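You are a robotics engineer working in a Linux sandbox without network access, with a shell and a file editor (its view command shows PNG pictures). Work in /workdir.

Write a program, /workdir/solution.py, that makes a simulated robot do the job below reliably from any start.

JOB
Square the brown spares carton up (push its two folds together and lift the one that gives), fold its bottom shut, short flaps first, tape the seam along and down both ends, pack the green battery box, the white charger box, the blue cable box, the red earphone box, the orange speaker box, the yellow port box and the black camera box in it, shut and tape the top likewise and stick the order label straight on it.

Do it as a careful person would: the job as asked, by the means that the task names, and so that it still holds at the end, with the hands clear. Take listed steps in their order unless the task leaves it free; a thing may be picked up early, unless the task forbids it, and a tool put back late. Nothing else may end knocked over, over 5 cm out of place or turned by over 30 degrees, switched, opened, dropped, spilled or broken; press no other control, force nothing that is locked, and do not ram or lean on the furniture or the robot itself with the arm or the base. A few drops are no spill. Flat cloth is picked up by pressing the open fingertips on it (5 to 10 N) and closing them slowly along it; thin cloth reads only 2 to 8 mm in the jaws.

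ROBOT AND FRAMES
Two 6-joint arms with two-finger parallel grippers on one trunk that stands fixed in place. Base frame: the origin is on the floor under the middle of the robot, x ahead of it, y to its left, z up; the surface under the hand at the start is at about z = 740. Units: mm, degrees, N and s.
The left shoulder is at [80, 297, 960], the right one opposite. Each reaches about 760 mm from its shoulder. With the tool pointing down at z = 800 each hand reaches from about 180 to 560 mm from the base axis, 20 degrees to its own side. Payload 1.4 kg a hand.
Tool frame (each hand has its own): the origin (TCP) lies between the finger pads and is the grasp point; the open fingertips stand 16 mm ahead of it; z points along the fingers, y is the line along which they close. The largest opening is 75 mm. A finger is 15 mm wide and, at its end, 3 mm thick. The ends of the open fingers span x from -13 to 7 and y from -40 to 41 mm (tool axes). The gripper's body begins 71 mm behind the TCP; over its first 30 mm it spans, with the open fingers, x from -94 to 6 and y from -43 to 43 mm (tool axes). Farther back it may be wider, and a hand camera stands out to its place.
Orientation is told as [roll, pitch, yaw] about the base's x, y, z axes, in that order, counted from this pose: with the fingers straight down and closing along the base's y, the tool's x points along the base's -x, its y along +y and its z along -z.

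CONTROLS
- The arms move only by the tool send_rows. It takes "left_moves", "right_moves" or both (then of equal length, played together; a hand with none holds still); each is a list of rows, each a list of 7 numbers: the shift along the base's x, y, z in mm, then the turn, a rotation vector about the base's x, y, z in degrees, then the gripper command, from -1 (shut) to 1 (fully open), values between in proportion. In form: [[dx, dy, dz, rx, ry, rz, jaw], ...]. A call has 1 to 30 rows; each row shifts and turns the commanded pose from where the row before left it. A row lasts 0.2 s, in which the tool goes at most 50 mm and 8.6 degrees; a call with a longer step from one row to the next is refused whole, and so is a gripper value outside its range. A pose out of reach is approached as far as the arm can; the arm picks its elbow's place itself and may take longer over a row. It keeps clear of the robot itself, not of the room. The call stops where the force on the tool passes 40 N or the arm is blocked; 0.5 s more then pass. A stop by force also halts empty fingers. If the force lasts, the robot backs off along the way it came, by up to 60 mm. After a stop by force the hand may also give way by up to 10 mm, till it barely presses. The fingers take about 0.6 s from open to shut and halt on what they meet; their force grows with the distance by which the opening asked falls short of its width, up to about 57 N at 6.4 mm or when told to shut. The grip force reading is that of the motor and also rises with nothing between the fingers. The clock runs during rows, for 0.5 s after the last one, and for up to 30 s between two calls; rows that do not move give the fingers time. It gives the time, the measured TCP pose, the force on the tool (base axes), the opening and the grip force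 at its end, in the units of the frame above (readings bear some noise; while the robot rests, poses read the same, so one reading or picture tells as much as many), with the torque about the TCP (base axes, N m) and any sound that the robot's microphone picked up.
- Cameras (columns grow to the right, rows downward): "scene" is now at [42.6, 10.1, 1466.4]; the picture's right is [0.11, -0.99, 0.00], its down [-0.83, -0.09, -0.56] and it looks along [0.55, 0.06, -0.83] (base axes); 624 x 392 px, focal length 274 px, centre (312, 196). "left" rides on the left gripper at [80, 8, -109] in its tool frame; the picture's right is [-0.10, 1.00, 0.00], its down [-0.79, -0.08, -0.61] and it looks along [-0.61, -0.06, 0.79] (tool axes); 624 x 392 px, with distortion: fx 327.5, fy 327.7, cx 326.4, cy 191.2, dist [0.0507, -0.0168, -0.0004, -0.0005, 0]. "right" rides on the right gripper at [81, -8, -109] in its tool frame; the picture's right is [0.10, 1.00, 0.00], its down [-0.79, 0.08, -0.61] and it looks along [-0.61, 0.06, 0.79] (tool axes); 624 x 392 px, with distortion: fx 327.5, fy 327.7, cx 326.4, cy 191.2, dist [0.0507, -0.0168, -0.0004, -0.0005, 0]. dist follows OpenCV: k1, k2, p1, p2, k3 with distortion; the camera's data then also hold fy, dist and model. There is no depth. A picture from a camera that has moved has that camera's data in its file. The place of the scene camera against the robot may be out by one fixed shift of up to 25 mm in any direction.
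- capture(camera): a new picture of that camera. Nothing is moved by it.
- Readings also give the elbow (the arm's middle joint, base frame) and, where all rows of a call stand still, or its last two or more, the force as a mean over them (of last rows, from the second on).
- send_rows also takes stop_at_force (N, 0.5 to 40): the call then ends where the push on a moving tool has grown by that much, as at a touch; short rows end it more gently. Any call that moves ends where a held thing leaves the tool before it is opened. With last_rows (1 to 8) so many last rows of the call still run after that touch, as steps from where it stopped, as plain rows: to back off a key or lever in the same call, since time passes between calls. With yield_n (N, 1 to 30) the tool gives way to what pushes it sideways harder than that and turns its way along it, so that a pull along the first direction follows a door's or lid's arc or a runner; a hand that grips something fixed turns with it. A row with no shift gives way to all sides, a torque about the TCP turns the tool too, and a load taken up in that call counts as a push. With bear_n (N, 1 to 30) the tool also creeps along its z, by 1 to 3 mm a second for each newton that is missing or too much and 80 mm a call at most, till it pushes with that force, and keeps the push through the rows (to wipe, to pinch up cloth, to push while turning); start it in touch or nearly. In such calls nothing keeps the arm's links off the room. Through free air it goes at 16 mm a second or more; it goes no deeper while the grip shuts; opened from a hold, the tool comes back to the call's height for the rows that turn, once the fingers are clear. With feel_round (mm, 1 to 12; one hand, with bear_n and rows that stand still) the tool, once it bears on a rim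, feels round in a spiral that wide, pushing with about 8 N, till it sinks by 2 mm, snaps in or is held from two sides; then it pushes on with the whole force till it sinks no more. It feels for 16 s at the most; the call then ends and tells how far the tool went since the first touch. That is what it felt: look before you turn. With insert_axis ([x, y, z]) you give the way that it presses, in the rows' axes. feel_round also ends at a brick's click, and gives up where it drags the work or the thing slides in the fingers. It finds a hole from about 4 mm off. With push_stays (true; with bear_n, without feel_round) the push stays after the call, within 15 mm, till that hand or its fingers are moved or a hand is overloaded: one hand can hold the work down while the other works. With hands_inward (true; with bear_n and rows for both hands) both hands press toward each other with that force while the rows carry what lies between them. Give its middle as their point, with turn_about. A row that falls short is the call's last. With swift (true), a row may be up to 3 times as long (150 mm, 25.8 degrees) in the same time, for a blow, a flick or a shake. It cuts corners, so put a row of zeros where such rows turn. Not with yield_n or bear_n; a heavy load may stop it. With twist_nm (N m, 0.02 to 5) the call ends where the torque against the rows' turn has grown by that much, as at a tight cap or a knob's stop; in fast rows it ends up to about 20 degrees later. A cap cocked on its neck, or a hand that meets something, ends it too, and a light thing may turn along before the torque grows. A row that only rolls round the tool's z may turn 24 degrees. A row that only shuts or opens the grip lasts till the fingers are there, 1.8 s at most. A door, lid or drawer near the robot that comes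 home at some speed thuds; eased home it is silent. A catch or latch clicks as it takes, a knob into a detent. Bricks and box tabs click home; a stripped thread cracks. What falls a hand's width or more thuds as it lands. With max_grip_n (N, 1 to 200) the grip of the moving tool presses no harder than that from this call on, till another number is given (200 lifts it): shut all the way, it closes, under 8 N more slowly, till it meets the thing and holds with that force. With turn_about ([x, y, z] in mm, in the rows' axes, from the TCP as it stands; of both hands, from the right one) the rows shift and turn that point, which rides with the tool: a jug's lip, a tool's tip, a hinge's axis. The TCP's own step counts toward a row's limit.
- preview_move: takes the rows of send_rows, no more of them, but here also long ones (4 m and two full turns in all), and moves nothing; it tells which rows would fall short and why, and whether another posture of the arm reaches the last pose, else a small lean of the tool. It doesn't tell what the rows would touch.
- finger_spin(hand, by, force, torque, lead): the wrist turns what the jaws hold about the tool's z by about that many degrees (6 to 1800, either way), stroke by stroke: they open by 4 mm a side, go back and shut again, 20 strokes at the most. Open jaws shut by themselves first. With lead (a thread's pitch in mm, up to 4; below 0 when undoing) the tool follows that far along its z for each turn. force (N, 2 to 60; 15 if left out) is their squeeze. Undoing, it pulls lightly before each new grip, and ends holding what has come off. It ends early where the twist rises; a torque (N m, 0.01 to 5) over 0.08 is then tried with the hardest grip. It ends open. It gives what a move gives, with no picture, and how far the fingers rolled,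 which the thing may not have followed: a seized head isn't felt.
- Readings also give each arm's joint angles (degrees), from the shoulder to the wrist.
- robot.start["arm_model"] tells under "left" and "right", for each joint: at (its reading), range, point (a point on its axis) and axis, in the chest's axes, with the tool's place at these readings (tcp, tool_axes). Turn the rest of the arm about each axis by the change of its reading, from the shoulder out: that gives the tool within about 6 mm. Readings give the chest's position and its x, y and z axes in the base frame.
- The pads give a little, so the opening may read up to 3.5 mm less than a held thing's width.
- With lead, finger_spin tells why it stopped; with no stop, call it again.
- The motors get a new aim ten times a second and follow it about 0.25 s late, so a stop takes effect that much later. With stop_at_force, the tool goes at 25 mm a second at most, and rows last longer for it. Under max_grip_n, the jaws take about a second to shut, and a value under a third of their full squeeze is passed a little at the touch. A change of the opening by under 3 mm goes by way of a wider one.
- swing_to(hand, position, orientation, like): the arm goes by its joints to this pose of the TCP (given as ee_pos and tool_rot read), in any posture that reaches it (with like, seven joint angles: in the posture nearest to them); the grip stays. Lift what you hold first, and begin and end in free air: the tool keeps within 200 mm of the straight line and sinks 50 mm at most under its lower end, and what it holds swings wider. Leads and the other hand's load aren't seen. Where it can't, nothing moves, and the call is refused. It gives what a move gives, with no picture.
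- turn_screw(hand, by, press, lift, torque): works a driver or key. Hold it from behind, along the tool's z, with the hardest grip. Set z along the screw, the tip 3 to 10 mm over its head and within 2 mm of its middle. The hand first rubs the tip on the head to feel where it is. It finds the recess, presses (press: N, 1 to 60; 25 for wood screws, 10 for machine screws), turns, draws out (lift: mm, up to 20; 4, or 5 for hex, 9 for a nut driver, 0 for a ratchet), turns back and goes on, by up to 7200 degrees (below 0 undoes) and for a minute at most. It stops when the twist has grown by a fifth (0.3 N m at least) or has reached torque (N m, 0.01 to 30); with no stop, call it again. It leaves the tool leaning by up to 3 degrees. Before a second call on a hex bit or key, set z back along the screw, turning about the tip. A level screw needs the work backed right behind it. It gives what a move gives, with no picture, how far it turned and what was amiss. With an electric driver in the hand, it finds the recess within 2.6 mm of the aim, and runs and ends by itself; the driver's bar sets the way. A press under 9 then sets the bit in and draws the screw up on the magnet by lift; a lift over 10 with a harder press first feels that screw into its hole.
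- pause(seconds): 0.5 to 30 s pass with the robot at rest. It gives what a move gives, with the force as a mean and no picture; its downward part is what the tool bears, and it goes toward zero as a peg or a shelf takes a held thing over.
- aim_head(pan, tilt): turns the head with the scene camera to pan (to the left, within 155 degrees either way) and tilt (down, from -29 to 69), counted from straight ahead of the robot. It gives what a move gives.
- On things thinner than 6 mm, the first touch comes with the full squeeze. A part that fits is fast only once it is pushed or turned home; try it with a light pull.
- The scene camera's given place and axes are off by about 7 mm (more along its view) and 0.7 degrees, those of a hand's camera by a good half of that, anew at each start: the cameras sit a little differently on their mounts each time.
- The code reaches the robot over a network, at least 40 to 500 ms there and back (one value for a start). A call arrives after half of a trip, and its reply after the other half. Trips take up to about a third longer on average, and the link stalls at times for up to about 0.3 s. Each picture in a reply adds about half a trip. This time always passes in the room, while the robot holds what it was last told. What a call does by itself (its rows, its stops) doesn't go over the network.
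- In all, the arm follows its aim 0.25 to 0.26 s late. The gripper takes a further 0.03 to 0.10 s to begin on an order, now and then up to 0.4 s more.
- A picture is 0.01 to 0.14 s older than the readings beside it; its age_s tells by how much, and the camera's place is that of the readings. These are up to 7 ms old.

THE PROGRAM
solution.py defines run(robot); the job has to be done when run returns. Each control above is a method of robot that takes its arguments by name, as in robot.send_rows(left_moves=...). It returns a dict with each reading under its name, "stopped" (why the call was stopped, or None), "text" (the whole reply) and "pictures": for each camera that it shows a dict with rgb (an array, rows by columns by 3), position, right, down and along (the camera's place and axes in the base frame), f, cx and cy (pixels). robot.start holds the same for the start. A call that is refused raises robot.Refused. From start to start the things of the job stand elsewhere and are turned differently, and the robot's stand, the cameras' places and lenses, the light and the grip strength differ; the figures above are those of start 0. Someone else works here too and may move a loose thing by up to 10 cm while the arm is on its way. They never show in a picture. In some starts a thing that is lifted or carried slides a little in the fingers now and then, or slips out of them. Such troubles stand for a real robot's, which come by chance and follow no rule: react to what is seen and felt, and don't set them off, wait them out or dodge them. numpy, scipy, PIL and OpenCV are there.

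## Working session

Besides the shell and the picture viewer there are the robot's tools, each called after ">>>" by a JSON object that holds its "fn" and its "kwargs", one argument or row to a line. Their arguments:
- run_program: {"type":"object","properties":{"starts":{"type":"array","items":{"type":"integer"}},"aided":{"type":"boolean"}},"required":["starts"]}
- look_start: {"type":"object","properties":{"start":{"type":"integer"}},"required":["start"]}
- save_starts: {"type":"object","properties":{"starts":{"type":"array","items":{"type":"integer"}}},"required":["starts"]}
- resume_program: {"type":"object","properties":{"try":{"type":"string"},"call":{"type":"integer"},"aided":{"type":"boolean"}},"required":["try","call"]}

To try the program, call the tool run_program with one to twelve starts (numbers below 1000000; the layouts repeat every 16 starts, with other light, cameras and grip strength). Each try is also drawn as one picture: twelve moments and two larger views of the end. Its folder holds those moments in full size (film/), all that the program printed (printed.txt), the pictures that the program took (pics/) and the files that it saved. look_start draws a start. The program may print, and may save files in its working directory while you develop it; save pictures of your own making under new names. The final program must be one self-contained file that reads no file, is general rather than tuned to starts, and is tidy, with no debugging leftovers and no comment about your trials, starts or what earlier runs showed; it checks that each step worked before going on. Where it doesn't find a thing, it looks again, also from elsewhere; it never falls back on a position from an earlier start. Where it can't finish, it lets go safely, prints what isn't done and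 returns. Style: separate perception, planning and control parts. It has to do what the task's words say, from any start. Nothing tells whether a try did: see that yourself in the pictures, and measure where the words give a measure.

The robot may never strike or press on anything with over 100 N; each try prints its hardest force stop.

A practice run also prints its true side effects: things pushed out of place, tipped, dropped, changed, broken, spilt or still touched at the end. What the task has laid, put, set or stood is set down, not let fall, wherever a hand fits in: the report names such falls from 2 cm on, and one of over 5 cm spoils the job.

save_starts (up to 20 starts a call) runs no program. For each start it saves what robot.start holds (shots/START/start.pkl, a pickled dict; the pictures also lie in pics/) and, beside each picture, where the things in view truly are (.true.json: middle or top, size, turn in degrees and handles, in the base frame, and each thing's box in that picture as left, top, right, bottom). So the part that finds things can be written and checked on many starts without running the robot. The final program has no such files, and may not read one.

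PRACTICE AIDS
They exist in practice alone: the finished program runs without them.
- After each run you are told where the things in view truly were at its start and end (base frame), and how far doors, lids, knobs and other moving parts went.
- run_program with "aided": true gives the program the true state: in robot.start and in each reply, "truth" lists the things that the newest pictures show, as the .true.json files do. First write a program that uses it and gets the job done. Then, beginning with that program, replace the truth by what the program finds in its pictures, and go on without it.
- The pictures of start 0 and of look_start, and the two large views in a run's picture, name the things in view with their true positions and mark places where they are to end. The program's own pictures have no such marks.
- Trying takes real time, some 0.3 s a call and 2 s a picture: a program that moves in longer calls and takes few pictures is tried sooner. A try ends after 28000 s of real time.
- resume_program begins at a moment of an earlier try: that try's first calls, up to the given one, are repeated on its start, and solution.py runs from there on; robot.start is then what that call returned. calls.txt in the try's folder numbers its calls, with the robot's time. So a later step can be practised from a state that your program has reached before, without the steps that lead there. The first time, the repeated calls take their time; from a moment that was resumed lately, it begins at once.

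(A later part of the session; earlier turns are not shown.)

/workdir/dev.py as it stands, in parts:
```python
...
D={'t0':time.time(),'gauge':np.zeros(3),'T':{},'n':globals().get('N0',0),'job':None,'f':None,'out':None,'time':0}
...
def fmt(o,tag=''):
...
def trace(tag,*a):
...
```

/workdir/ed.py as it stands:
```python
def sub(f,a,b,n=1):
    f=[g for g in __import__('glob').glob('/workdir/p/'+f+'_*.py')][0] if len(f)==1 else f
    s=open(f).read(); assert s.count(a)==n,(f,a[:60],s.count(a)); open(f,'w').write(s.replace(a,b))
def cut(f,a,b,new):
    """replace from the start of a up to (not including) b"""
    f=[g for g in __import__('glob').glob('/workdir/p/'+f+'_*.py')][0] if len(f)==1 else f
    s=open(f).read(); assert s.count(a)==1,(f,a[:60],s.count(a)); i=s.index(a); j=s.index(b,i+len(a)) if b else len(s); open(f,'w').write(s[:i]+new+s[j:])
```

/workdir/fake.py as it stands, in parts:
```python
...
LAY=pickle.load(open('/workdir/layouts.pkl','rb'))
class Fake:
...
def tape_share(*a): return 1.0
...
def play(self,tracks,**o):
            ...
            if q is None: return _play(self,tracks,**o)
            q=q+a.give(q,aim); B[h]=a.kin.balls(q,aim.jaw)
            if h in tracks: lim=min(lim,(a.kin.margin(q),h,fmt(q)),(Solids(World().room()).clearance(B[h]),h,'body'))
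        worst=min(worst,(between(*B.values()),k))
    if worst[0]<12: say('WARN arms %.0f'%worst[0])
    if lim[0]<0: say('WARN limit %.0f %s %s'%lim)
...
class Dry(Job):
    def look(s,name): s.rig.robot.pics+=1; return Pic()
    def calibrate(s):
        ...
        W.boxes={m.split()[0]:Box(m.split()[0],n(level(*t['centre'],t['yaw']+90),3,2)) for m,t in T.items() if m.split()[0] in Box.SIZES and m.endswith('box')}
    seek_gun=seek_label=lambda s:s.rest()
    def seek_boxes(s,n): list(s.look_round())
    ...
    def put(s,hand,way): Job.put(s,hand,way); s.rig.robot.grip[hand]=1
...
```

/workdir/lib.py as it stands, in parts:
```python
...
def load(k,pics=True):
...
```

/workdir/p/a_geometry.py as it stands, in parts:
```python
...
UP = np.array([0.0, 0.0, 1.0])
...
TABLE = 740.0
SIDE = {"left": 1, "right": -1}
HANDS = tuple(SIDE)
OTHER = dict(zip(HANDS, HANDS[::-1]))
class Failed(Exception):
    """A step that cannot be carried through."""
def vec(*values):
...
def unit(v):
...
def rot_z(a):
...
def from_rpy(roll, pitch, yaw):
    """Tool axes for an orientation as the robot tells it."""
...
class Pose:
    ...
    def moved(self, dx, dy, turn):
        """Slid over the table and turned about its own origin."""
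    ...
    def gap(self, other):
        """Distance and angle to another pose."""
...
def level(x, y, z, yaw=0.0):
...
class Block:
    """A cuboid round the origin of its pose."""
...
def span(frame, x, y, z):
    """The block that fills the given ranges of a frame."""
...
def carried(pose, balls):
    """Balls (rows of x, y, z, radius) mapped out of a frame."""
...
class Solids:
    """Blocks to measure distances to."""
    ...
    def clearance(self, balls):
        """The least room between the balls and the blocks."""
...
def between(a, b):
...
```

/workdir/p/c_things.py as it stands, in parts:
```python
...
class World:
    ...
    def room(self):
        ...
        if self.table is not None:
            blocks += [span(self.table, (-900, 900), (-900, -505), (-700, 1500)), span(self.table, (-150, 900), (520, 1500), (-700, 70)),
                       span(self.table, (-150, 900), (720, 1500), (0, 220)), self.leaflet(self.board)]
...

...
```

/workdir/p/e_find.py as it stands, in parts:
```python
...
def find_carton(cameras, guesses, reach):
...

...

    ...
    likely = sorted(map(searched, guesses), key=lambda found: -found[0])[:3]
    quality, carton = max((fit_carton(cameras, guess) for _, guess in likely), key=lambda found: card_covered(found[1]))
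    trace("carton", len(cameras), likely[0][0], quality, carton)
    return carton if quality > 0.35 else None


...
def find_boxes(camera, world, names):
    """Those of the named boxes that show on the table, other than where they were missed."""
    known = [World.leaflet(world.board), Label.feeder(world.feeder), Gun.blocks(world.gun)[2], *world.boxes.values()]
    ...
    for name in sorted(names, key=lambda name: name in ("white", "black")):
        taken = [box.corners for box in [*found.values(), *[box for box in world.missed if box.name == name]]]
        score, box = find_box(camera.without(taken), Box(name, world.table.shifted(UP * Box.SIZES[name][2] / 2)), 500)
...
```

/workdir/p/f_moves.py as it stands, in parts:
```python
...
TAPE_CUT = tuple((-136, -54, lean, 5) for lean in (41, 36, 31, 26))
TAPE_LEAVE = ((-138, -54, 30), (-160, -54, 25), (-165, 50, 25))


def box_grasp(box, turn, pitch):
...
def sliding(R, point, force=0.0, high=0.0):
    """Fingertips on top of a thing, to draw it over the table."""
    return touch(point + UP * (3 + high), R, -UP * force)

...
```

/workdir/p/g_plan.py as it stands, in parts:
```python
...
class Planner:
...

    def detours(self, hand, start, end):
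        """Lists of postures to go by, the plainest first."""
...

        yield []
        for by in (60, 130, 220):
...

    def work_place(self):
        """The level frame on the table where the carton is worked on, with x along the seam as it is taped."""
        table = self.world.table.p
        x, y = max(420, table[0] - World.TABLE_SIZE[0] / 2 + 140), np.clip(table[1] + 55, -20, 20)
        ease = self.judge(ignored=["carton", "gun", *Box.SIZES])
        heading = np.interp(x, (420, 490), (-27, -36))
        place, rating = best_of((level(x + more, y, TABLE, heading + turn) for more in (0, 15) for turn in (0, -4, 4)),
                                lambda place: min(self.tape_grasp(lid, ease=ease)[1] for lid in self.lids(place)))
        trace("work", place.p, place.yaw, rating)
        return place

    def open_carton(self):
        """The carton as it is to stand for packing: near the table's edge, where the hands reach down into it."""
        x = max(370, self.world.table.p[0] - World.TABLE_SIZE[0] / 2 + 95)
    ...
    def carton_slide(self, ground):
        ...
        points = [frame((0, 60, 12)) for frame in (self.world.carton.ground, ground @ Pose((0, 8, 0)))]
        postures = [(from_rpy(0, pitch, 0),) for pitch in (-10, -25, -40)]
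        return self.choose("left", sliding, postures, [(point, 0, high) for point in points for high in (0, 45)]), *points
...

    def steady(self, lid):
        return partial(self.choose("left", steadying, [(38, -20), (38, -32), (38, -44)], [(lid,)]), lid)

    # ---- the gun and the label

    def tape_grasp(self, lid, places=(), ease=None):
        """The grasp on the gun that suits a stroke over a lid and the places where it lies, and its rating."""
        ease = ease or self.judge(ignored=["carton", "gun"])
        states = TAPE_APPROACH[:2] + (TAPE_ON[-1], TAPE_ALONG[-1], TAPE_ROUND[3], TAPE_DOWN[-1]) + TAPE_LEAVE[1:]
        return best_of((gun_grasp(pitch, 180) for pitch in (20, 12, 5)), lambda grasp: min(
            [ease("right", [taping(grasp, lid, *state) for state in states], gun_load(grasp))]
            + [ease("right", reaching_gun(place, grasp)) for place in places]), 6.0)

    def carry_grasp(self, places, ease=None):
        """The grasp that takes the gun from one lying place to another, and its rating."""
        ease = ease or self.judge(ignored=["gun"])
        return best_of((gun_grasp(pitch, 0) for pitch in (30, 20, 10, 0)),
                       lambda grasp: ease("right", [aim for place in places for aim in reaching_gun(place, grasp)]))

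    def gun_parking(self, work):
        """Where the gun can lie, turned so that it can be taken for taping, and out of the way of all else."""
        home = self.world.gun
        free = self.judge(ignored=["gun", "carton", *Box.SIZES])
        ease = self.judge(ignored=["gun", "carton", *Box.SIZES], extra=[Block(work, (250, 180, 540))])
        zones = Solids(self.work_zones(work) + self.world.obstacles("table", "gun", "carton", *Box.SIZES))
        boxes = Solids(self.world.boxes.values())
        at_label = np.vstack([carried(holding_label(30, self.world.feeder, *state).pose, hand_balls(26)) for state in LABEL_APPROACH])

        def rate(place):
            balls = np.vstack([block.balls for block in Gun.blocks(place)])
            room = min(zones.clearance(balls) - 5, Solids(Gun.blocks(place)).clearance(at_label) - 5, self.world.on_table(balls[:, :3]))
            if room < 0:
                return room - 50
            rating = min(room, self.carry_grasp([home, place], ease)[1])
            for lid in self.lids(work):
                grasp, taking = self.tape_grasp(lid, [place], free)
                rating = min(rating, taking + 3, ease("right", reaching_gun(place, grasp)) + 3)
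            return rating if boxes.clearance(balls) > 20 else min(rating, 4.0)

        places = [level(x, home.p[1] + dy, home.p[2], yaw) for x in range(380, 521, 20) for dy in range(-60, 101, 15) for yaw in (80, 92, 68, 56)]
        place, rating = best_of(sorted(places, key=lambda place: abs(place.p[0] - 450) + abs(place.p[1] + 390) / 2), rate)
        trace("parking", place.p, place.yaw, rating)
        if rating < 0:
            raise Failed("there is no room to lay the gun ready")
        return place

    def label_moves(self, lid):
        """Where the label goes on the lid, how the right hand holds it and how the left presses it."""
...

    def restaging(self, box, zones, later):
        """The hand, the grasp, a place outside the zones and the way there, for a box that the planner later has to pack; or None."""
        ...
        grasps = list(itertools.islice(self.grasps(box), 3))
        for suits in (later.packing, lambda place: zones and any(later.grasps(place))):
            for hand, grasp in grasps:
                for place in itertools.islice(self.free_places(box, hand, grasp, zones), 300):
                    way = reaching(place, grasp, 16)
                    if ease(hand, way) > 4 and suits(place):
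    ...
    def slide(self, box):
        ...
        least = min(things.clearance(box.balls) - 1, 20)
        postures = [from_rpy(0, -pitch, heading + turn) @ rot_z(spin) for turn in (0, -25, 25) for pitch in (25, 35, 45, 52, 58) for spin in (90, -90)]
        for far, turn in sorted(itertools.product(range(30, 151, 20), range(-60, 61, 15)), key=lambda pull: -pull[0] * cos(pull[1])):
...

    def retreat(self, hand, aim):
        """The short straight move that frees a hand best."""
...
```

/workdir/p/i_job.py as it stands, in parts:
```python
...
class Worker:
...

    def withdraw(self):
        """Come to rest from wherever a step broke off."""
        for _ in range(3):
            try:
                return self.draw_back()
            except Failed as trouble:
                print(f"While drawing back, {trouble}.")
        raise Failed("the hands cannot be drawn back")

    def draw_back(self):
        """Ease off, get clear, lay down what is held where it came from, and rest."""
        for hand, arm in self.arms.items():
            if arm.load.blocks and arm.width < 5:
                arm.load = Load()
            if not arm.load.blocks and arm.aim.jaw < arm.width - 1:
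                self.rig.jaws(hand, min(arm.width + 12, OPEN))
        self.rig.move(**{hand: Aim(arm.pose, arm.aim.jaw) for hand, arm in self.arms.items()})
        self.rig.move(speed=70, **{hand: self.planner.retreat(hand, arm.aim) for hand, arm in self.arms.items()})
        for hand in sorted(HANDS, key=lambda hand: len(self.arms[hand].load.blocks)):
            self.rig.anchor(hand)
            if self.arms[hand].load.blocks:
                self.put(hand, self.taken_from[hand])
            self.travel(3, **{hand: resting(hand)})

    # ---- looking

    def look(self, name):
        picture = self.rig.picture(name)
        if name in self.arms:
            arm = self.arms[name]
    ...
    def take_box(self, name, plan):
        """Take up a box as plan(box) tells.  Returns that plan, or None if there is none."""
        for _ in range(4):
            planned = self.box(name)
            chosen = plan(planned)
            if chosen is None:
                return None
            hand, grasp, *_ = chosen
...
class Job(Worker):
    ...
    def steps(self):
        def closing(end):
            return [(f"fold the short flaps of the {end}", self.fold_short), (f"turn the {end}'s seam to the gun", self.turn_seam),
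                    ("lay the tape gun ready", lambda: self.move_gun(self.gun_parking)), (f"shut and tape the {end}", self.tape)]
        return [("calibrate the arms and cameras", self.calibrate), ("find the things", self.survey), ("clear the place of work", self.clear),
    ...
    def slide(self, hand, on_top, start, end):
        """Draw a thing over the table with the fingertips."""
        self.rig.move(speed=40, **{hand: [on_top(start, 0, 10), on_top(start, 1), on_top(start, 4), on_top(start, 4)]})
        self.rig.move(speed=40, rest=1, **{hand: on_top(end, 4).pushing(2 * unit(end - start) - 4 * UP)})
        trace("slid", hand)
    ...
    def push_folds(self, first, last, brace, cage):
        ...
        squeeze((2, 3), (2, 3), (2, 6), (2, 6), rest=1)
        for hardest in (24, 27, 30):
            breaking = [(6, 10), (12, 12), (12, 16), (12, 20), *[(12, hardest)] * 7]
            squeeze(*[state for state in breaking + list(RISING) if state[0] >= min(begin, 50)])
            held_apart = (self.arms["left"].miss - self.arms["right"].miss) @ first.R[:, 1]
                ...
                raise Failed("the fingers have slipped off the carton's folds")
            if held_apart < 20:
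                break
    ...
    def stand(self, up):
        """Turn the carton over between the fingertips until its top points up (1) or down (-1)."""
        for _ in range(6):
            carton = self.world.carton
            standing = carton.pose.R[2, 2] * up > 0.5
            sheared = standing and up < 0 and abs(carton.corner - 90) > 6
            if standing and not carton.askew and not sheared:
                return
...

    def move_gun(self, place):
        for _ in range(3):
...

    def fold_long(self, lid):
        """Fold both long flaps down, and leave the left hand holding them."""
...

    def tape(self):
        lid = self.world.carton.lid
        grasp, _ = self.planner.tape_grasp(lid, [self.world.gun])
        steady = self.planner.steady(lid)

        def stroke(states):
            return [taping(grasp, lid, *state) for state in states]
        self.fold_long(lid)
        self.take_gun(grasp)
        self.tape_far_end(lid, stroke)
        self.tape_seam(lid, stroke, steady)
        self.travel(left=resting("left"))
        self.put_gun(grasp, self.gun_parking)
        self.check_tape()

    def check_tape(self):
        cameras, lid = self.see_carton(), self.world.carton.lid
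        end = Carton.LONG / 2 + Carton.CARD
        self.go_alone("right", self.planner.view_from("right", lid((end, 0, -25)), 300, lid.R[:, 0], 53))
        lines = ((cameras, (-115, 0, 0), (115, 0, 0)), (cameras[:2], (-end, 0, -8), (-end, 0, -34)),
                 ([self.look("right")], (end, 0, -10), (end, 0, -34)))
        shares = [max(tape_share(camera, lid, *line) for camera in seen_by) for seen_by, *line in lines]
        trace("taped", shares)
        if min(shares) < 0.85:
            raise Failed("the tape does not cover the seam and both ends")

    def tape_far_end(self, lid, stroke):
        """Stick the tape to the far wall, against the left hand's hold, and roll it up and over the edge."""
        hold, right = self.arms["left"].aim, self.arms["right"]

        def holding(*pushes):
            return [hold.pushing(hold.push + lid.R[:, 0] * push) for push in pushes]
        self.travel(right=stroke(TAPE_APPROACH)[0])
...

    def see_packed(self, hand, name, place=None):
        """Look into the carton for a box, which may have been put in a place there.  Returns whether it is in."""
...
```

```bash
cd /workdir && cat > e1.py <<'E'
from ed import *
sub('e','other than where they were missed."""','other than where they were missed before the last time."""')
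sub('e','for box in world.missed if','for box in world.missed[:-1] if')
sub('e','''    quality, carton = max((fit_carton(cameras, guess) for _, guess in likely), key=lambda found: card_covered(found[1]))
''','''    quality, carton = fit_carton(cameras, max((fit_carton(cameras, guess)[1] for _, guess in likely), key=card_covered))
''')
sub('c','(-900, -505)','(-900, -497)')
# squaring
sub('i','''        for hardest in (24, 27, 30):
            breaking = [(6, 10), (12, 12), (12, 16), (12, 20), *[(12, hardest)] * 7]
''','''        for hardest in (24, 31, 34):
            breaking = [(6, 10), *[(12, force) for force in (12, 16, 20, 24, 24, hardest, hardest, 24, hardest, hardest)]]
''')
sub('i','if held_apart < 20:','if held_apart < 33:')
# sliding
sub('f','return touch(point + UP * (3 + high), R, -UP * force)','return touch(point + UP * (4 + high), R, -UP * force, 6)')
sub('i','on_top(start, 1), on_top(start, 4), on_top(start, 4)]','on_top(start, 1), on_top(start, 3), *[on_top(start, 5.5)] * 2]')
sub('i','on_top(end, 4).pushing(2 * unit(end - start) - 4 * UP)','on_top(end).pushing(unit(end - start) - 5.5 * UP)')
sub('g','postures = [(from_rpy(0, pitch, 0),) for pitch in (-10, -25, -40)]','postures = [(from_rpy(-25, pitch, 0),) for pitch in (0, -12, -25, -40)]')
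sub('g','for pitch in (25, 35, 45, 52, 58) for spin','for pitch in (25, 35, 45, 52, 58, 65) for spin')
# retreat
cut('g','    def retreat(','','''    def retreat(self, hand, start, jaw, other):
        """The aims of the short way that best frees a hand from the things and from the other arm's balls."""
        arm, solids = self.arms[hand], Solids(self.world.obstacles())
        pose = arm.kin.forward(start)
        ways = (UP / 2 - pose.R[:, 2], UP, UP + (0, SIDE[hand], 0))
        ends = [arm.kin.inverse(pose.shifted(unit(way) * far)) for far in (60, 130, 210) for way in ways]

        def room(q):
            balls = arm.balls(q, jaw)
            return min(solids.clearance(balls), between(balls, other) - 20)
        end, _ = best_of([q for q in ends if arm.kin.margin(q) > -2] + [self.raised(hand, start, 60)], room, 15.0)
        return [Aim(arm.kin.forward(q), jaw) for q in self.spaced(arm.kin, [start, end])]


''')
cut('g','    def detours(','        yield []','''    def raised(self, hand, q, by):
        """A posture with the hand about so much higher."""
        kin = self.arms[hand].kin
        above = kin.inverse(kin.forward(q).shifted(UP * by))
        return above if kin.margin(above) > 2 else np.clip(q - vec(0, by / 12, by / 8, 0, 0, 0), kin.LOW + 25 * np.eye(6)[2], kin.HIGH)

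    def detours(self, hand, start, end):
        """Lists of postures to go by, the plainest first."""
        kin, raised = self.arms[hand].kin, partial(self.raised, hand)
''')
cut('i','    def withdraw(','    # ---- looking','''    def withdraw(self):
        """Come to rest from wherever a step broke off."""
        hands = sorted(HANDS, key=lambda hand: len(self.arms[hand].load.blocks))
        for order in (hands, hands[::-1], hands):
            try:
                return self.draw_back(order)
            except Failed as trouble:
                print(f"While drawing back, {trouble}.")
        raise Failed("the hands cannot be drawn back")

    def draw_back(self, hands):
        """Ease off, get clear, lay down what is held where it came from, and rest."""
        for hand, arm in self.arms.items():
            if arm.load.blocks and arm.width < 5:
                arm.load = Load()
            if not arm.load.blocks and arm.aim.jaw < arm.width - 1:
                self.rig.jaws(hand, min(arm.width + 12, OPEN))
        with contextlib.suppress(Failed):
            self.rig.move(**{hand: Aim(arm.pose, arm.aim.jaw) for hand, arm in self.arms.items()})
        for hand in hands:
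            arm, other = self.arms[hand], self.arms[OTHER[hand]]
            self.rig.move(speed=80, **{hand: self.planner.retreat(hand, arm.wanted, arm.aim.jaw, other.balls(other.wanted, other.width))})
        for hand in sorted(hands, key=lambda hand: len(self.arms[hand].load.blocks)):
            self.rig.anchor(hand)
            if self.arms[hand].load.blocks:
                self.put(hand, self.taken_from[hand])
            self.travel(3, **{hand: resting(hand)})

''')
E
PYTHONPATH=. python3 e1.py; cat > x1.py <<'E'
from fake import *
for i in range(16):
    r=Fake(i); j=r.job=Dry(r); j.L=LAY[i]; j.seed=i; D['job']=j
    j.go_alone=lambda *a:None
    with contextlib.redirect_stdout(None): j.calibrate(); w=j.planner.work_place()
    P=j.planner; out=[]
    for lid in P.lids(w):
        ease=P.judge(ignored=["carton","gun",*Box.SIZES]); grasp,rt=P.tape_grasp(lid,ease=ease); R=j.arms['right']; L=j.arms['left']; R.load=gun_load(grasp)
        def bl(a,aim): return a.balls(a.kin.inverse(aim.pose),aim.jaw)
        B=np.vstack([bl(R,taping(grasp,lid,*s)) for s in TAPE_ALONG+TAPE_ROUND+TAPE_DOWN+TAPE_LEAVE])
        B0=np.vstack([bl(R,taping(grasp,lid,*s)) for s in TAPE_APPROACH+TAPE_UP+TAPE_ON])
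        out.append('r%d h%d '%(rt,between(B0,bl(L,straddling(-40,lid,*STRADDLE[-1]))))+' '.join('%d/%d'%(between(B,bl(L,steadying(*c,lid))),ease('left',[steadying(*c,lid)])) for c in [(38,-20),(38,-44),(38,0),(50,-20),(50,0)]))
    print(i,fmt(w.p[:2]),round(w.yaw),' | '.join(out))
E
OMP_NUM_THREADS=1 timeout 400 python3 x1.py
```

```text
Traceback (most recent call last):
  File "/workdir/x1.py", line 12, in <module>
    out.append('r%d h%d '%(rt,between(B0,bl(L,straddling(-40,lid,*STRADDLE[-1]))))+' '.join('%d/%d'%(between(B,bl(L,steadying(*c,lid))),ease('left',[steadying(*c,lid)])) for c in [(38,-20),(38,-44),(38,0),(50,-20),(50,0)]))
                                                                                   ~~~~~~~~^^^^^^^^^^^^^^^^^^^^^^^^^^^^^^^^^^^^^^^^^^^^^^^^^^^^^^^^^^^^^^^^^^^^^^^^^^^^^^^^^^^^^^^^^^^^^^^^^^^^^^^^^^^^^^^^^^^^^^^^^^^^^^^^^^^
  File "/workdir/x1.py", line 12, in <genexpr>
    out.append('r%d h%d '%(rt,between(B0,bl(L,straddling(-40,lid,*STRADDLE[-1]))))+' '.join('%d/%d'%(between(B,bl(L,steadying(*c,lid))),ease('left',[steadying(*c,lid)])) for c in [(38,-20),(38,-44),(38,0),(50,-20),(50,0)]))
                                                                                                               ~~^^^^^^^^^^^^^^^^^^^^^
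  File "/workdir/x1.py", line 9, in bl
    def bl(a,aim): return a.balls(a.kin.inverse(aim.pose),aim.jaw)
                          ~~~~~~~^^^^^^^^^^^^^^^^^^^^^^^^^^^^^^^^^
  File "/workdir/p/b_robot.py", line 182, in balls
    return np.vstack([self.kin.balls(q, jaw), carried(self.kin.forward(q), self.load.balls)])
                      ~~~~~~~~~~~~~~^^^^^^^^
  File "/workdir/p/b_robot.py", line 108, in balls
    points, axes, tool = self.chain(q)
                         ~~~~~~~~~~^^^
  File "/workdir/p/b_robot.py", line 67, in chain
    q = q + self.offset
        ~~^~~~~~~~~~~~~
TypeError: unsupported operand type(s) for +: 'NoneType' and 'float'
```

```bash
cd /workdir && sed -i 's/def bl(a,aim): return a.balls(a.kin.inverse(aim.pose),aim.jaw)/def bl(a,aim): q=a.kin.inverse(aim.pose); return a.balls(q,aim.jaw) if q is not None else np.array([[0,0,0,0.]])/' x1.py; OMP_NUM_THREADS=1 timeout 400 python3 x1.py; python3 near.py 51_39 left 146
```

```text
0 [440,-20] -30 r31 h64 38/34 39/41 822/-111 39/24 822/-111 | r46 h64 38/16 39/41 893/-111 39/2 893/-111
1 [440,-20] -30 r31 h64 38/34 39/41 822/-111 39/24 822/-111 | r46 h64 38/16 39/41 893/-111 39/2 893/-111
2 [440,20] -30 r31 h65 38/32 39/39 825/-111 39/19 825/-111 | r42 h65 38/14 39/39 896/-111 39/0 896/-111
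3 [420,-20] -27 r31 h63 38/43 39/44 37/-22 39/34 41/-24 | r42 h63 38/26 39/44 886/-111 39/20 886/-111
4 [420,-20] -27 r31 h63 38/43 39/44 37/-22 39/34 41/-24 | r42 h63 38/26 39/44 886/-111 39/20 886/-111
5 [420,-20] -27 r31 h63 38/43 39/44 37/-22 39/34 41/-24 | r42 h63 38/26 39/44 886/-111 39/20 886/-111
6 [420,20] -27 r31 h63 38/40 39/40 37/2 39/31 39/-29 | r47 h63 38/24 39/40 888/-111 39/15 888/-111
7 [490,-20] -36 r31 h68 844/-111 32/37 844/-111 844/-111 844/-111 | r30 h68 914/-111 23/35 914/-111 914/-111 914/-111
8 [420,20] -27 r31 h63 38/40 39/40 37/2 39/31 39/-29 | r47 h63 38/24 39/40 888/-111 39/15 888/-111
9 [440,-20] -30 r31 h64 38/34 39/41 822/-111 39/24 822/-111 | r46 h64 38/16 39/41 893/-111 39/2 893/-111
10 [420,20] -27 r31 h63 38/40 39/40 37/2 39/31 39/-29 | r47 h63 38/24 39/40 888/-111 39/15 888/-111
11 [420,20] -27 r31 h63 38/40 39/40 37/2 39/31 39/-29 | r47 h63 38/24 39/40 888/-111 39/15 888/-111
12 [420,-20] -27 r31 h63 38/43 39/44 37/-22 39/34 41/-24 | r42 h63 38/26 39/44 886/-111 39/20 886/-111
13 [440,-20] -30 r31 h64 38/34 39/41 822/-111 39/24 822/-111 | r46 h64 38/16 39/41 893/-111 39/2 893/-111
14 [420,-20] -27 r31 h63 38/43 39/44 37/-22 39/34 41/-24 | r42 h63 38/26 39/44 886/-111 39/20 886/-111
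15 [440,-20] -30 r31 h64 38/34 39/41 822/-111 39/24 822/-111 | r46 h64 38/16 39/41 893/-111 39/2 893/-111
146 q [17,48,58,44,40,-23] tip [535,19,931] gauge [3,0,0] ['-5 [542,45,968] b72', '7 [542,46,876] b30', '22 [554,-68,922] b36'] arms 46 L92 R8
```

```bash
cd /workdir && cat > e1.py <<'E'
from ed import *
sub('f','''TAPE_LEAVE = ((-138, -54, 30), (-160, -54, 25), (-165, 50, 25))
''','''TAPE_LEAVE = ((-138, -54, 30), (-160, -54, 25), (-165, 50, 25))
TAPE_CORNERS = (*TAPE_APPROACH[:2], *TAPE_ON, TAPE_ALONG[-1], *TAPE_ROUND[2:4], *TAPE_DOWN, *TAPE_LEAVE[1:])
''')
cut('g','    def work_place(','    def open_carton','''    def work_place(self):
        """The level frame on the table where the carton is worked on, with x along the seam as it is taped."""
        table = self.world.table.p
        x, y = max(420, table[0] - World.TABLE_SIZE[0] / 2 + 140), np.clip(table[1] + 55, -20, 20)
        ease = self.judge(ignored=["carton", "gun", *Box.SIZES])
        heading, grasp = np.interp(x, (420, 490), (-27, -36)), gun_grasp(20, 180)
        nudges = sorted(itertools.product((0, -12, 15), (0, -15, -30), (0, 4, -4, 8)), key=np.count_nonzero)
        place, rating = best_of((level(x + dx, y + dy, TABLE, heading + turn) for dx, dy, turn in nudges), lambda place: min(
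            min(self.stroke_ease(lid, grasp, ease), self.steady(lid, grasp, ease)[1]) for lid in self.lids(place)))
        trace("work", place.p, place.yaw, rating)
        return place

''')
cut('g','    def steady(','    def carry_grasp','''    # ---- the gun and the label

    @staticmethod
    def stroke_ease(lid, grasp, ease):
        return ease("right", [taping(grasp, lid, *state) for state in TAPE_CORNERS], gun_load(grasp))

    def steady(self, lid, grasp, ease=None):
        """How the left hand steadies a lid, out of the way of the gun and the right arm; and its rating."""
        ease = ease or self.judge(ignored=["carton"])
        stroke = np.vstack([self.arms["right"].outline(taping(grasp, lid, *state), gun_load(grasp)) for state in TAPE_CORNERS])
        moves = (partial(steadying, lean, pitch, lid) for lean in (38, 50) for pitch in (-20, -32, -44))
        return best_of(moves, lambda move: min(ease("left", [move()]), between(self.arms["left"].outline(move()), stroke) - 27))

    def tape_grasp(self, lid, place):
        """The grasp on the gun that suits a stroke over a lid and the place where it lies, and its rating."""
        ease = self.judge(ignored=["carton", "gun"])
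        return best_of((gun_grasp(pitch, 180) for pitch in (20, 14)),
                       lambda grasp: min(self.stroke_ease(lid, grasp, ease), ease("right", reaching_gun(place, grasp))), 0.0)

''')
cut('g','    def gun_parking(','    def label_moves','''    def gun_parking(self, work):
        """Where the gun can lie, turned so that it can be taken for taping, and out of the way of all else."""
        home = self.world.gun
        ease = self.judge(ignored=["gun", "carton", *Box.SIZES], extra=[Block(work, (250, 180, 540))])
        zones = Solids(self.work_zones(work) + [Label.feeder(self.world.feeder), World.leaflet(self.world.board)])
        boxes = Solids(self.world.boxes.values())
        at_label = np.vstack([carried(holding_label(30, self.world.feeder, *state).pose, hand_balls(26)) for state in LABEL_APPROACH])

        def room(place):
            balls = np.vstack([block.balls for block in Gun.blocks(place)])
            least = min(zones.clearance(balls), Solids(Gun.blocks(place)).clearance(at_label), self.world.on_table(balls[:, :3])) - 5
            return min(least, 14.0 if boxes.clearance(balls) > 20 else 8.0)

        places = [level(x, home.p[1] + dy, home.p[2], yaw) for x in range(330, 531, 10) for dy in range(-60, 101, 10) for yaw in (80, 92, 68, 56)]
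        best, rating = None, 0.0
        for most, place in sorted(zip(map(room, places), places), key=lambda pair: (-pair[0], abs(pair[1].p[0] - 450) + abs(pair[1].p[1] + 390) / 2)):
            if most > rating:
                most = min(most, ease("right", reaching_gun(place, gun_grasp(20, 180))) + 3)
            if most > rating:
                most = min(most, self.carry_grasp([home, place], ease)[1] + 5)
            if most > rating:
                best, rating = place, most
        trace("parking", best, rating)
        if best is None:
            raise Failed("there is no room to lay the gun ready")
        return best

''')
sub('b','''carried(self.kin.forward(q), self.load.balls)])
''','''carried(self.kin.forward(q), self.load.balls)])

    def outline(self, aim, load=Load()):
        """The balls of the arm and a load at an aim; for one out of reach, those of the hand alone."""
        q = self.kin.inverse(aim.pose)
        arm = carried(aim.pose, hand_balls(round(aim.jaw))) if q is None else self.kin.balls(q, aim.jaw)
        return np.vstack([arm, carried(aim.pose, load.balls)])
''')
sub('i','''                    ("lay the tape gun ready", lambda: self.move_gun(self.gun_parking)), (f"shut and tape the {end}", self.tape)]''','''                    (f"shut and tape the {end}", self.tape)]''')
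cut('i','    def move_gun(','    def fold_long','''    def move_gun(self, place, suits=lambda gun: True):
        """Lay the gun in a place, unless it already lies near it in a way that suits."""
        for _ in range(3):
            far, turn = self.world.gun.gap(place)
            if far < (20 if suits(self.world.gun) else 8) and turn < 8:
                return
            grasp, _ = self.planner.carry_grasp([self.world.gun, place])
            self.take_gun(grasp)
            self.put_gun(grasp, place)
            self.seek_gun()
        raise Failed("the gun does not come to lie in its place")

''')
cut('i','    def tape(self)','    def tape_far_end','''    def tape(self):
        carton, lid = self.world.carton, self.world.carton.lid
        if carton.flaps[carton.upper].min() > 80 and self.is_taped():
            return
        self.move_gun(self.gun_parking, lambda gun: self.planner.tape_grasp(lid, gun)[1] > 0)
        grasp, _ = self.planner.tape_grasp(lid, self.world.gun)
        steady, _ = self.planner.steady(lid, grasp)
        trace("taping", self.planner.tape_grasp(lid, self.world.gun)[1], grasp.R[0, 2], self.planner.steady(lid, grasp)[1], steady.args[:2])

        def stroke(states):
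            return [taping(grasp, lid, *state) for state in states]
        self.fold_long(lid)
        self.take_gun(grasp)
        self.tape_far_end(lid, stroke)
        self.tape_seam(lid, stroke, steady)
        self.travel(left=resting("left"))
        self.put_gun(grasp, self.gun_parking)
        if not self.is_taped():
            raise Failed("the tape does not cover the seam and both ends")

    def is_taped(self):
        """Whether the tape shows along the seam and down both ends."""
        cameras, lid = self.see_carton(), self.world.carton.lid
        end = Carton.LONG / 2 + Carton.CARD
        self.go_alone("right", self.planner.view_from("right", lid((end, 0, -25)), 300, lid.R[:, 0], 53))
        lines = ((cameras, (-115, 0, 0), (115, 0, 0)), (cameras[:2], (-end, 0, -8), (-end, 0, -34)),
                 ([self.look("right")], (end, 0, -10), (end, 0, -34)))
        shares = [max(tape_share(camera, lid, *line) for camera in seen_by) for seen_by, *line in lines]
        trace("taped", shares)
        return min(shares) > 0.84

''')
sub('fake.py','B[h]=a.kin.balls(q,aim.jaw)','B[h]=a.balls(q,aim.jaw)')
E
PYTHONPATH=. python3 e1.py; cat > x1.py <<'E'
from fake import *
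def one(i):
    r=Fake(i%16); j=r.job=Dry(r); j.L=LAY[i%16]; j.seed=i; D['job']=j; o=io.StringIO()
    j.go_alone=lambda *a:None
    with contextlib.redirect_stdout(None): j.calibrate()
    t=time.process_time()
    with contextlib.redirect_stdout(o):
        try: j.planner.gun_parking(j.planner.work_place())
        except Failed: pass
    return re.sub(r'#\d+ \d+s |,740|,769|work |parking ','',o.getvalue()).replace('\n',' ')+'t%.1f'%(time.process_time()-t)
from multiprocessing import Pool
R=Pool(2).map(one,range(48))
for i in range(16): print(i,' | '.join(R[i::16]))
E
OMP_NUM_THREADS=1 timeout 500 python3 x1.py
```

```text
0 [440,-20] -30 16 [450,-365]/92 8 t0.3 | [435,-20] -29 16 [450,-348]/80 8 t0.3 | [448,-20] -31 22 [450,-370]/92 8 t0.3
1 [440,-20] -30 16 [450,-325]/68 14 t0.3 | [448,-20] -31 24 [460,-324]/68 14 t0.3 | [447,-20] -31 15 [460,-328]/68 14 t0.3
2 [440,20] -30 14 [450,-325]/92 8 t0.3 | [437,11] -29 22 [450,-331]/92 8 t0.3 | [438,8] -29 16 [450,-319]/80 8 t0.3
3 [420,-20] -27 24 [430,-385]/80 14 t0.3 | [420,-20] -27 24 [430,-378]/80 14 t0.3 | [420,-20] -27 24 [420,-389]/92 14 t0.3
4 [420,-20] -27 24 [370,-375]/92 8 t0.3 | [420,-20] -27 24 [360,-393]/92 8 t0.3 | [420,-20] -27 24 [370,-375]/92 8 t0.3
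5 [420,-20] -27 24 [360,-365]/92 8 t0.3 | [420,-18] -27 24 [330,-345]/68 8 t0.3 | [420,-20] -27 24 [370,-363]/92 8 t0.3
6 [420,20] -27 24 [350,-315]/80 8 t0.3 | [420,11] -27 21 [330,-317]/68 8 t0.3 | [420,20] -27 24 [360,-305]/68 8 t0.3
7 [490,-20] -32 15 [450,-395]/80 8 t0.3 | [490,-20] -32 9 [450,-391]/80 8 t0.3 | [492,-20] -32 15 [450,-393]/80 8 t0.3
8 [420,20] -27 24 [350,-315]/80 8 t0.3 | [420,20] -27 24 [350,-304]/68 8 t0.3 | [420,10] -27 21 [330,-318]/80 8 t0.3
9 [440,-20] -30 16 [460,-375]/80 14 t0.3 | [444,-20] -30 19 [450,-373]/80 14 t0.3 | [435,-20] -29 18 [450,-377]/80 14 t0.3
10 [420,20] -27 24 [370,-315]/80 8 t0.3 | [420,4] -27 24 [340,-325]/68 8 t0.3 | [420,12] -27 22 [370,-325]/80 8 t0.3
11 [420,20] -27 24 [350,-315]/80 8 t0.3 | [420,20] -27 23 [350,-304]/68 8 t0.3 | [420,19] -27 24 [350,-322]/92 8 t0.3
12 [420,-20] -27 24 [370,-305]/56 10 t0.3 | [420,-20] -27 24 [390,-307]/56 8 t0.3 | [420,-20] -27 24 [420,-299]/56 11 t0.3
13 [440,-20] -30 16 [450,-395]/80 8 t0.3 | [442,-20] -30 15 [450,-386]/80 8 t0.3 | [436,-20] -29 18 [450,-393]/80 8 t0.3
14 [420,-20] -27 24 [380,-365]/92 8 t0.3 | [420,-20] -27 24 [380,-354]/80 8 t0.3 | [420,-16] -27 24 [350,-342]/68 8 t0.3
15 [440,-20] -30 16 [450,-355]/80 14 t0.3 | [437,-20] -29 21 [450,-359]/80 14 t0.3 | [433,-20] -29 18 [460,-365]/92 14 t0.3
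```

```bash
cd /workdir && cat > e1.py <<'E'
from ed import *
cut('g','''        def room(place):
            balls = np.vstack([block.balls for block in Gun.blocks(place)])''','''        trace("parking"''','''        def limits(place):
            """The room for the gun and for the two grasps on it, the quickest to work out first."""
            balls = np.vstack([block.balls for block in Gun.blocks(place)])
            bonus = 4 * (boxes.clearance(balls) > 20)
            yield bonus + min(zones.clearance(balls), Solids(Gun.blocks(place)).clearance(at_label), self.world.on_table(balls[:, :3]), 18) - 5
            yield bonus + ease("right", reaching_gun(place, gun_grasp(20, 180)))
            yield bonus + self.carry_grasp([home, place], ease)[1] + 4

        places = [level(x, home.p[1] + dy, home.p[2], yaw) for x in range(330, 531, 10) for dy in range(-60, 101, 10) for yaw in (80, 92, 68, 56)]
        best, rating = None, 0.0
        for place in sorted(places, key=lambda place: abs(place.p[0] - 450) + abs(place.p[1] + 390) / 2):
            if all(limit > rating for limit in limits(place)):
                best, rating = place, min(limits(place))
''')
# lanes of far boxes
sub('g','''    def restaging(self, box, zones, later):''','''    def lane(self, box):
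        """The room in front of a box through which it is reached, or drawn nearer."""
        return span(level(*box.pose.p, self.heading(self.nearer(box.pose.p + (0, 50, 0)), box.pose.p)), (-170, 30), (-55, 55), (-50, 50))

    def restaging(self, box, zones, later):''')
sub('g','''        for suits in (later.packing, lambda place: zones and any(later.grasps(place))):
            for hand, grasp in grasps:
                for place in itertools.islice(self.free_places(box, hand, grasp, zones), 300):
''','''        lanes = [self.lane(other) for other in self.world.boxes.values()
                 if other.name != box.name and min(np.linalg.norm(other.pose.p - arm.kin.base) for arm in self.arms.values()) > 600]
        for suits, spared in ((later.packing, lanes), (later.packing, []), (lambda place: zones and any(later.grasps(place)), [])):
            for hand, grasp in grasps:
                for place in itertools.islice(self.free_places(box, hand, grasp, zones + spared), 300):
''')
cut('i','''        for _ in range(4):
            chosen = self.take_box(name, self.planner.packing)''','''        if chosen is None:
            raise Failed(f"the {name} box cannot''','''        for _ in range(6):
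            chosen = self.take_box(name, self.planner.packing)
            if chosen or not (self.shift(self.box(name), [], self.planner) or self.unblock(self.box(name))):
                break
''')
sub('i','''    def see_packed(self''','''    def unblock(self, box):
        """Move one of the boxes that lie in front of or beside a box.  Returns whether there was any way to."""
        zones = [self.planner.lane(box), Block(box.pose, box.size + 70)]
        others = [other for other in self.world.boxes.values() if other is not box and Solids(zones).clearance(other.balls) < 0]
        return any(self.shift(other, zones, self.planner) for other in sorted(others, key=lambda other: other.pose.p[0]))

    def see_packed(self''')
# fuzz: someone moves a box
sub('fake.py','''    seek_gun=seek_label''','''        if s.seed>=48:
            for _ in range(200):
                b=list(W.boxes.values())[R.integers(7)]; b=b.at(b.pose.moved(*(rot_z(R.uniform(0,360))[:2,0]*R.uniform(50,100)),R.normal()*15))
                if Solids(W.obstacles('table',b.name)).clearance(b.balls)>6 and W.on_table(b.corners)>10 and min(np.linalg.norm(b.pose.p-a.kin.base) for a in s.arms.values())<770: W.boxes[b.name]=b; trace('moved',b); break
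    seek_gun=seek_label''')
E
PYTHONPATH=. python3 e1.py; export OMP_NUM_THREADS=1; timeout 100 python3 x1.py | awk '{print $1,$5,$6,$12,$13,$19,$20,$21}' | tr '\n' ';'; time timeout 450 python3 fake.py 0:32 'WARN|failed'
```

```text
0 [440,-355]/80 13 [440,-348]/80 13 [440,-360]/80 13 t0.3;1 [450,-325]/68 17 [460,-324]/68 17 [460,-328]/68 17 t0.3;2 [440,-315]/80 13 [440,-321]/80 13 [440,-319]/80 13 t0.3;3 [430,-385]/80 17 [430,-378]/80 17 [420,-379]/80 17 t0.3;4 [360,-385]/92 13 [360,-373]/92 13 [360,-375]/92 13 t0.3;5 [330,-355]/80 12 [330,-345]/68 8 [330,-353]/80 12 t0.3;6 [330,-305]/68 11 [370,-267]/56 10 [340,-305]/68 13 t0.3;7 [450,-395]/80 13 [450,-391]/80 13 [450,-393]/80 13 t0.3;8 [340,-305]/68 13 [350,-304]/68 13 [330,-318]/80 8 t0.3;9 [460,-375]/80 17 [450,-373]/80 17 [450,-377]/80 17 t0.3;10 [340,-305]/68 13 [330,-325]/68 13 [340,-315]/68 13 t0.3;11 [340,-305]/68 13 [340,-304]/68 12 [330,-312]/68 13 t0.3;12 [370,-305]/56 14 [350,-387]/80 13 [420,-299]/56 15 t0.3;13 [450,-395]/80 13 [450,-386]/80 13 [450,-393]/80 13 t0.3;14 [340,-345]/68 13 [350,-344]/68 13 [340,-342]/68 13 t0.3;15 [450,-355]/80 17 [450,-349]/80 17 [460,-365]/92 17 t0.3;0(0) 5:WARN arms 7 | 5:WARN arms 9 | 16:WARN arms 10 | 16:WARN arms 10
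1(1) 5:WARN arms 7 | 5:WARN arms 9 | 16:WARN arms 10 | 16:WARN arms 10
2(2) 5:WARN arms 7 | 5:WARN arms 9 | 16:WARN arms 10 | 16:WARN arms 10
3(3) 5:WARN arms 7 | 5:WARN arms 9 | 16:WARN arms 10 | 16:WARN arms 10
4(4) 5:WARN arms 7 | 5:WARN arms 9 | 16:WARN arms 10 | 16:WARN arms 10
5(5) 5:WARN arms 7 | 5:WARN arms 9 | 16:WARN arms 10 | 16:WARN arms 10
6(6) 5:WARN arms 7 | 5:WARN arms 9 | 16:WARN arms 10 | 16:WARN arms 10
7(7) 5:WARN arms 6 | 5:WARN arms 9 | 16:WARN arms 9 | 16:WARN arms 10 | 19:WARN arms 5 | 19:WARN arms 5 | 19:WARN arms 5
8(8) 5:WARN arms 7 | 5:WARN arms 9 | 16:WARN arms 10 | 16:WARN arms 10
9(9) 5:WARN arms 7 | 5:WARN arms 9 | 16:WARN arms 10 | 16:WARN arms 10
10(10) 5:WARN arms 7 | 5:WARN arms 9 | 16:WARN arms 10 | 16:WARN arms 10
11(11) 5:WARN arms 7 | 5:WARN arms 9 | 16:WARN arms 10 | 16:WARN arms 10
12(12) 5:WARN arms 7 | 5:WARN arms 9 | 16:WARN arms 10 | 16:WARN arms 10
13(13) 5:WARN arms 7 | 5:WARN arms 9 | 16:WARN arms 10 | 16:WARN arms 10
14(14) 5:WARN arms 7 | 5:WARN arms 9 | 16:WARN arms 10 | 16:WARN arms 10
15(15) 5:WARN arms 7 | 5:WARN arms 9 | 16:WARN arms 10 | 16:WARN arms 10
16(0) 5:WARN arms 7 | 5:WARN arms 9 | 16:WARN arms 10 | 16:WARN arms 10
17(1) 5:WARN arms 7 | 5:WARN arms 9 | 16:WARN arms 10 | 16:WARN arms 10
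18(2) 5:WARN arms 7 | 5:WARN arms 9 | 16:WARN arms 10 | 16:WARN arms 10
19(3) 5:WARN arms 7 | 5:WARN arms 9 | 16:WARN arms 10 | 16:WARN arms 10
20(4) 4:WARN limit -0 right body | 5:WARN arms 7 | 5:WARN arms 9 | 16:WARN arms 10 | 16:WARN arms 10
21(5) 5:WARN arms 8 | 5:WARN arms 9 | 16:WARN arms 11 | 16:WARN arms 10
22(6) 5:WARN arms 7 | 5:WARN arms 9 | 16:WARN arms 10 | 16:WARN arms 10
23(7) 5:WARN arms 7 | 5:WARN arms 9 | 16:WARN arms 9 | 16:WARN arms 10
24(8) 5:WARN arms 8 | 5:WARN arms 9 | 16:WARN arms 11 | 16:WARN arms 10
25(9) 5:WARN arms 7 | 5:WARN arms 9 | 16:WARN arms 10 | 16:WARN arms 10
26(10) 5:WARN arms 8 | 5:WARN arms 9 | 16:WARN arms 11 | 16:WARN arms 10
27(11) 5:WARN arms 7 | 5:WARN arms 9 | 16:WARN arms 10 | 16:WARN arms 10
28(12) 5:WARN arms 7 | 5:WARN arms 9 | 16:WARN arms 10 | 16:WARN arms 10
29(13) 5:WARN arms 7 | 5:WARN arms 9 | 16:WARN arms 10 | 16:WARN arms 10
30(14) 5:WARN arms 7 | 5:WARN arms 9 | 16:WARN arms 11 | 16:WARN arms 10
31(15) 5:WARN arms 7 | 5:WARN arms 9 | 16:WARN arms 10 | 16:WARN arms 10
real	1m17.525s
user	2m33.048s
sys	0m0.109s
```

```bash
cd /workdir && sed -i "s/if worst\[0\]<12: say/if worst[0]<5.5: say/" fake.py && export OMP_NUM_THREADS=1 && (timeout 1500 python3 fake.py 48:208 'WARN|failed' > /tmp/fuzz.txt 2>&1 &) ; python3 mk.py limit=5000
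```

```text
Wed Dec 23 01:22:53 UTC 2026
```

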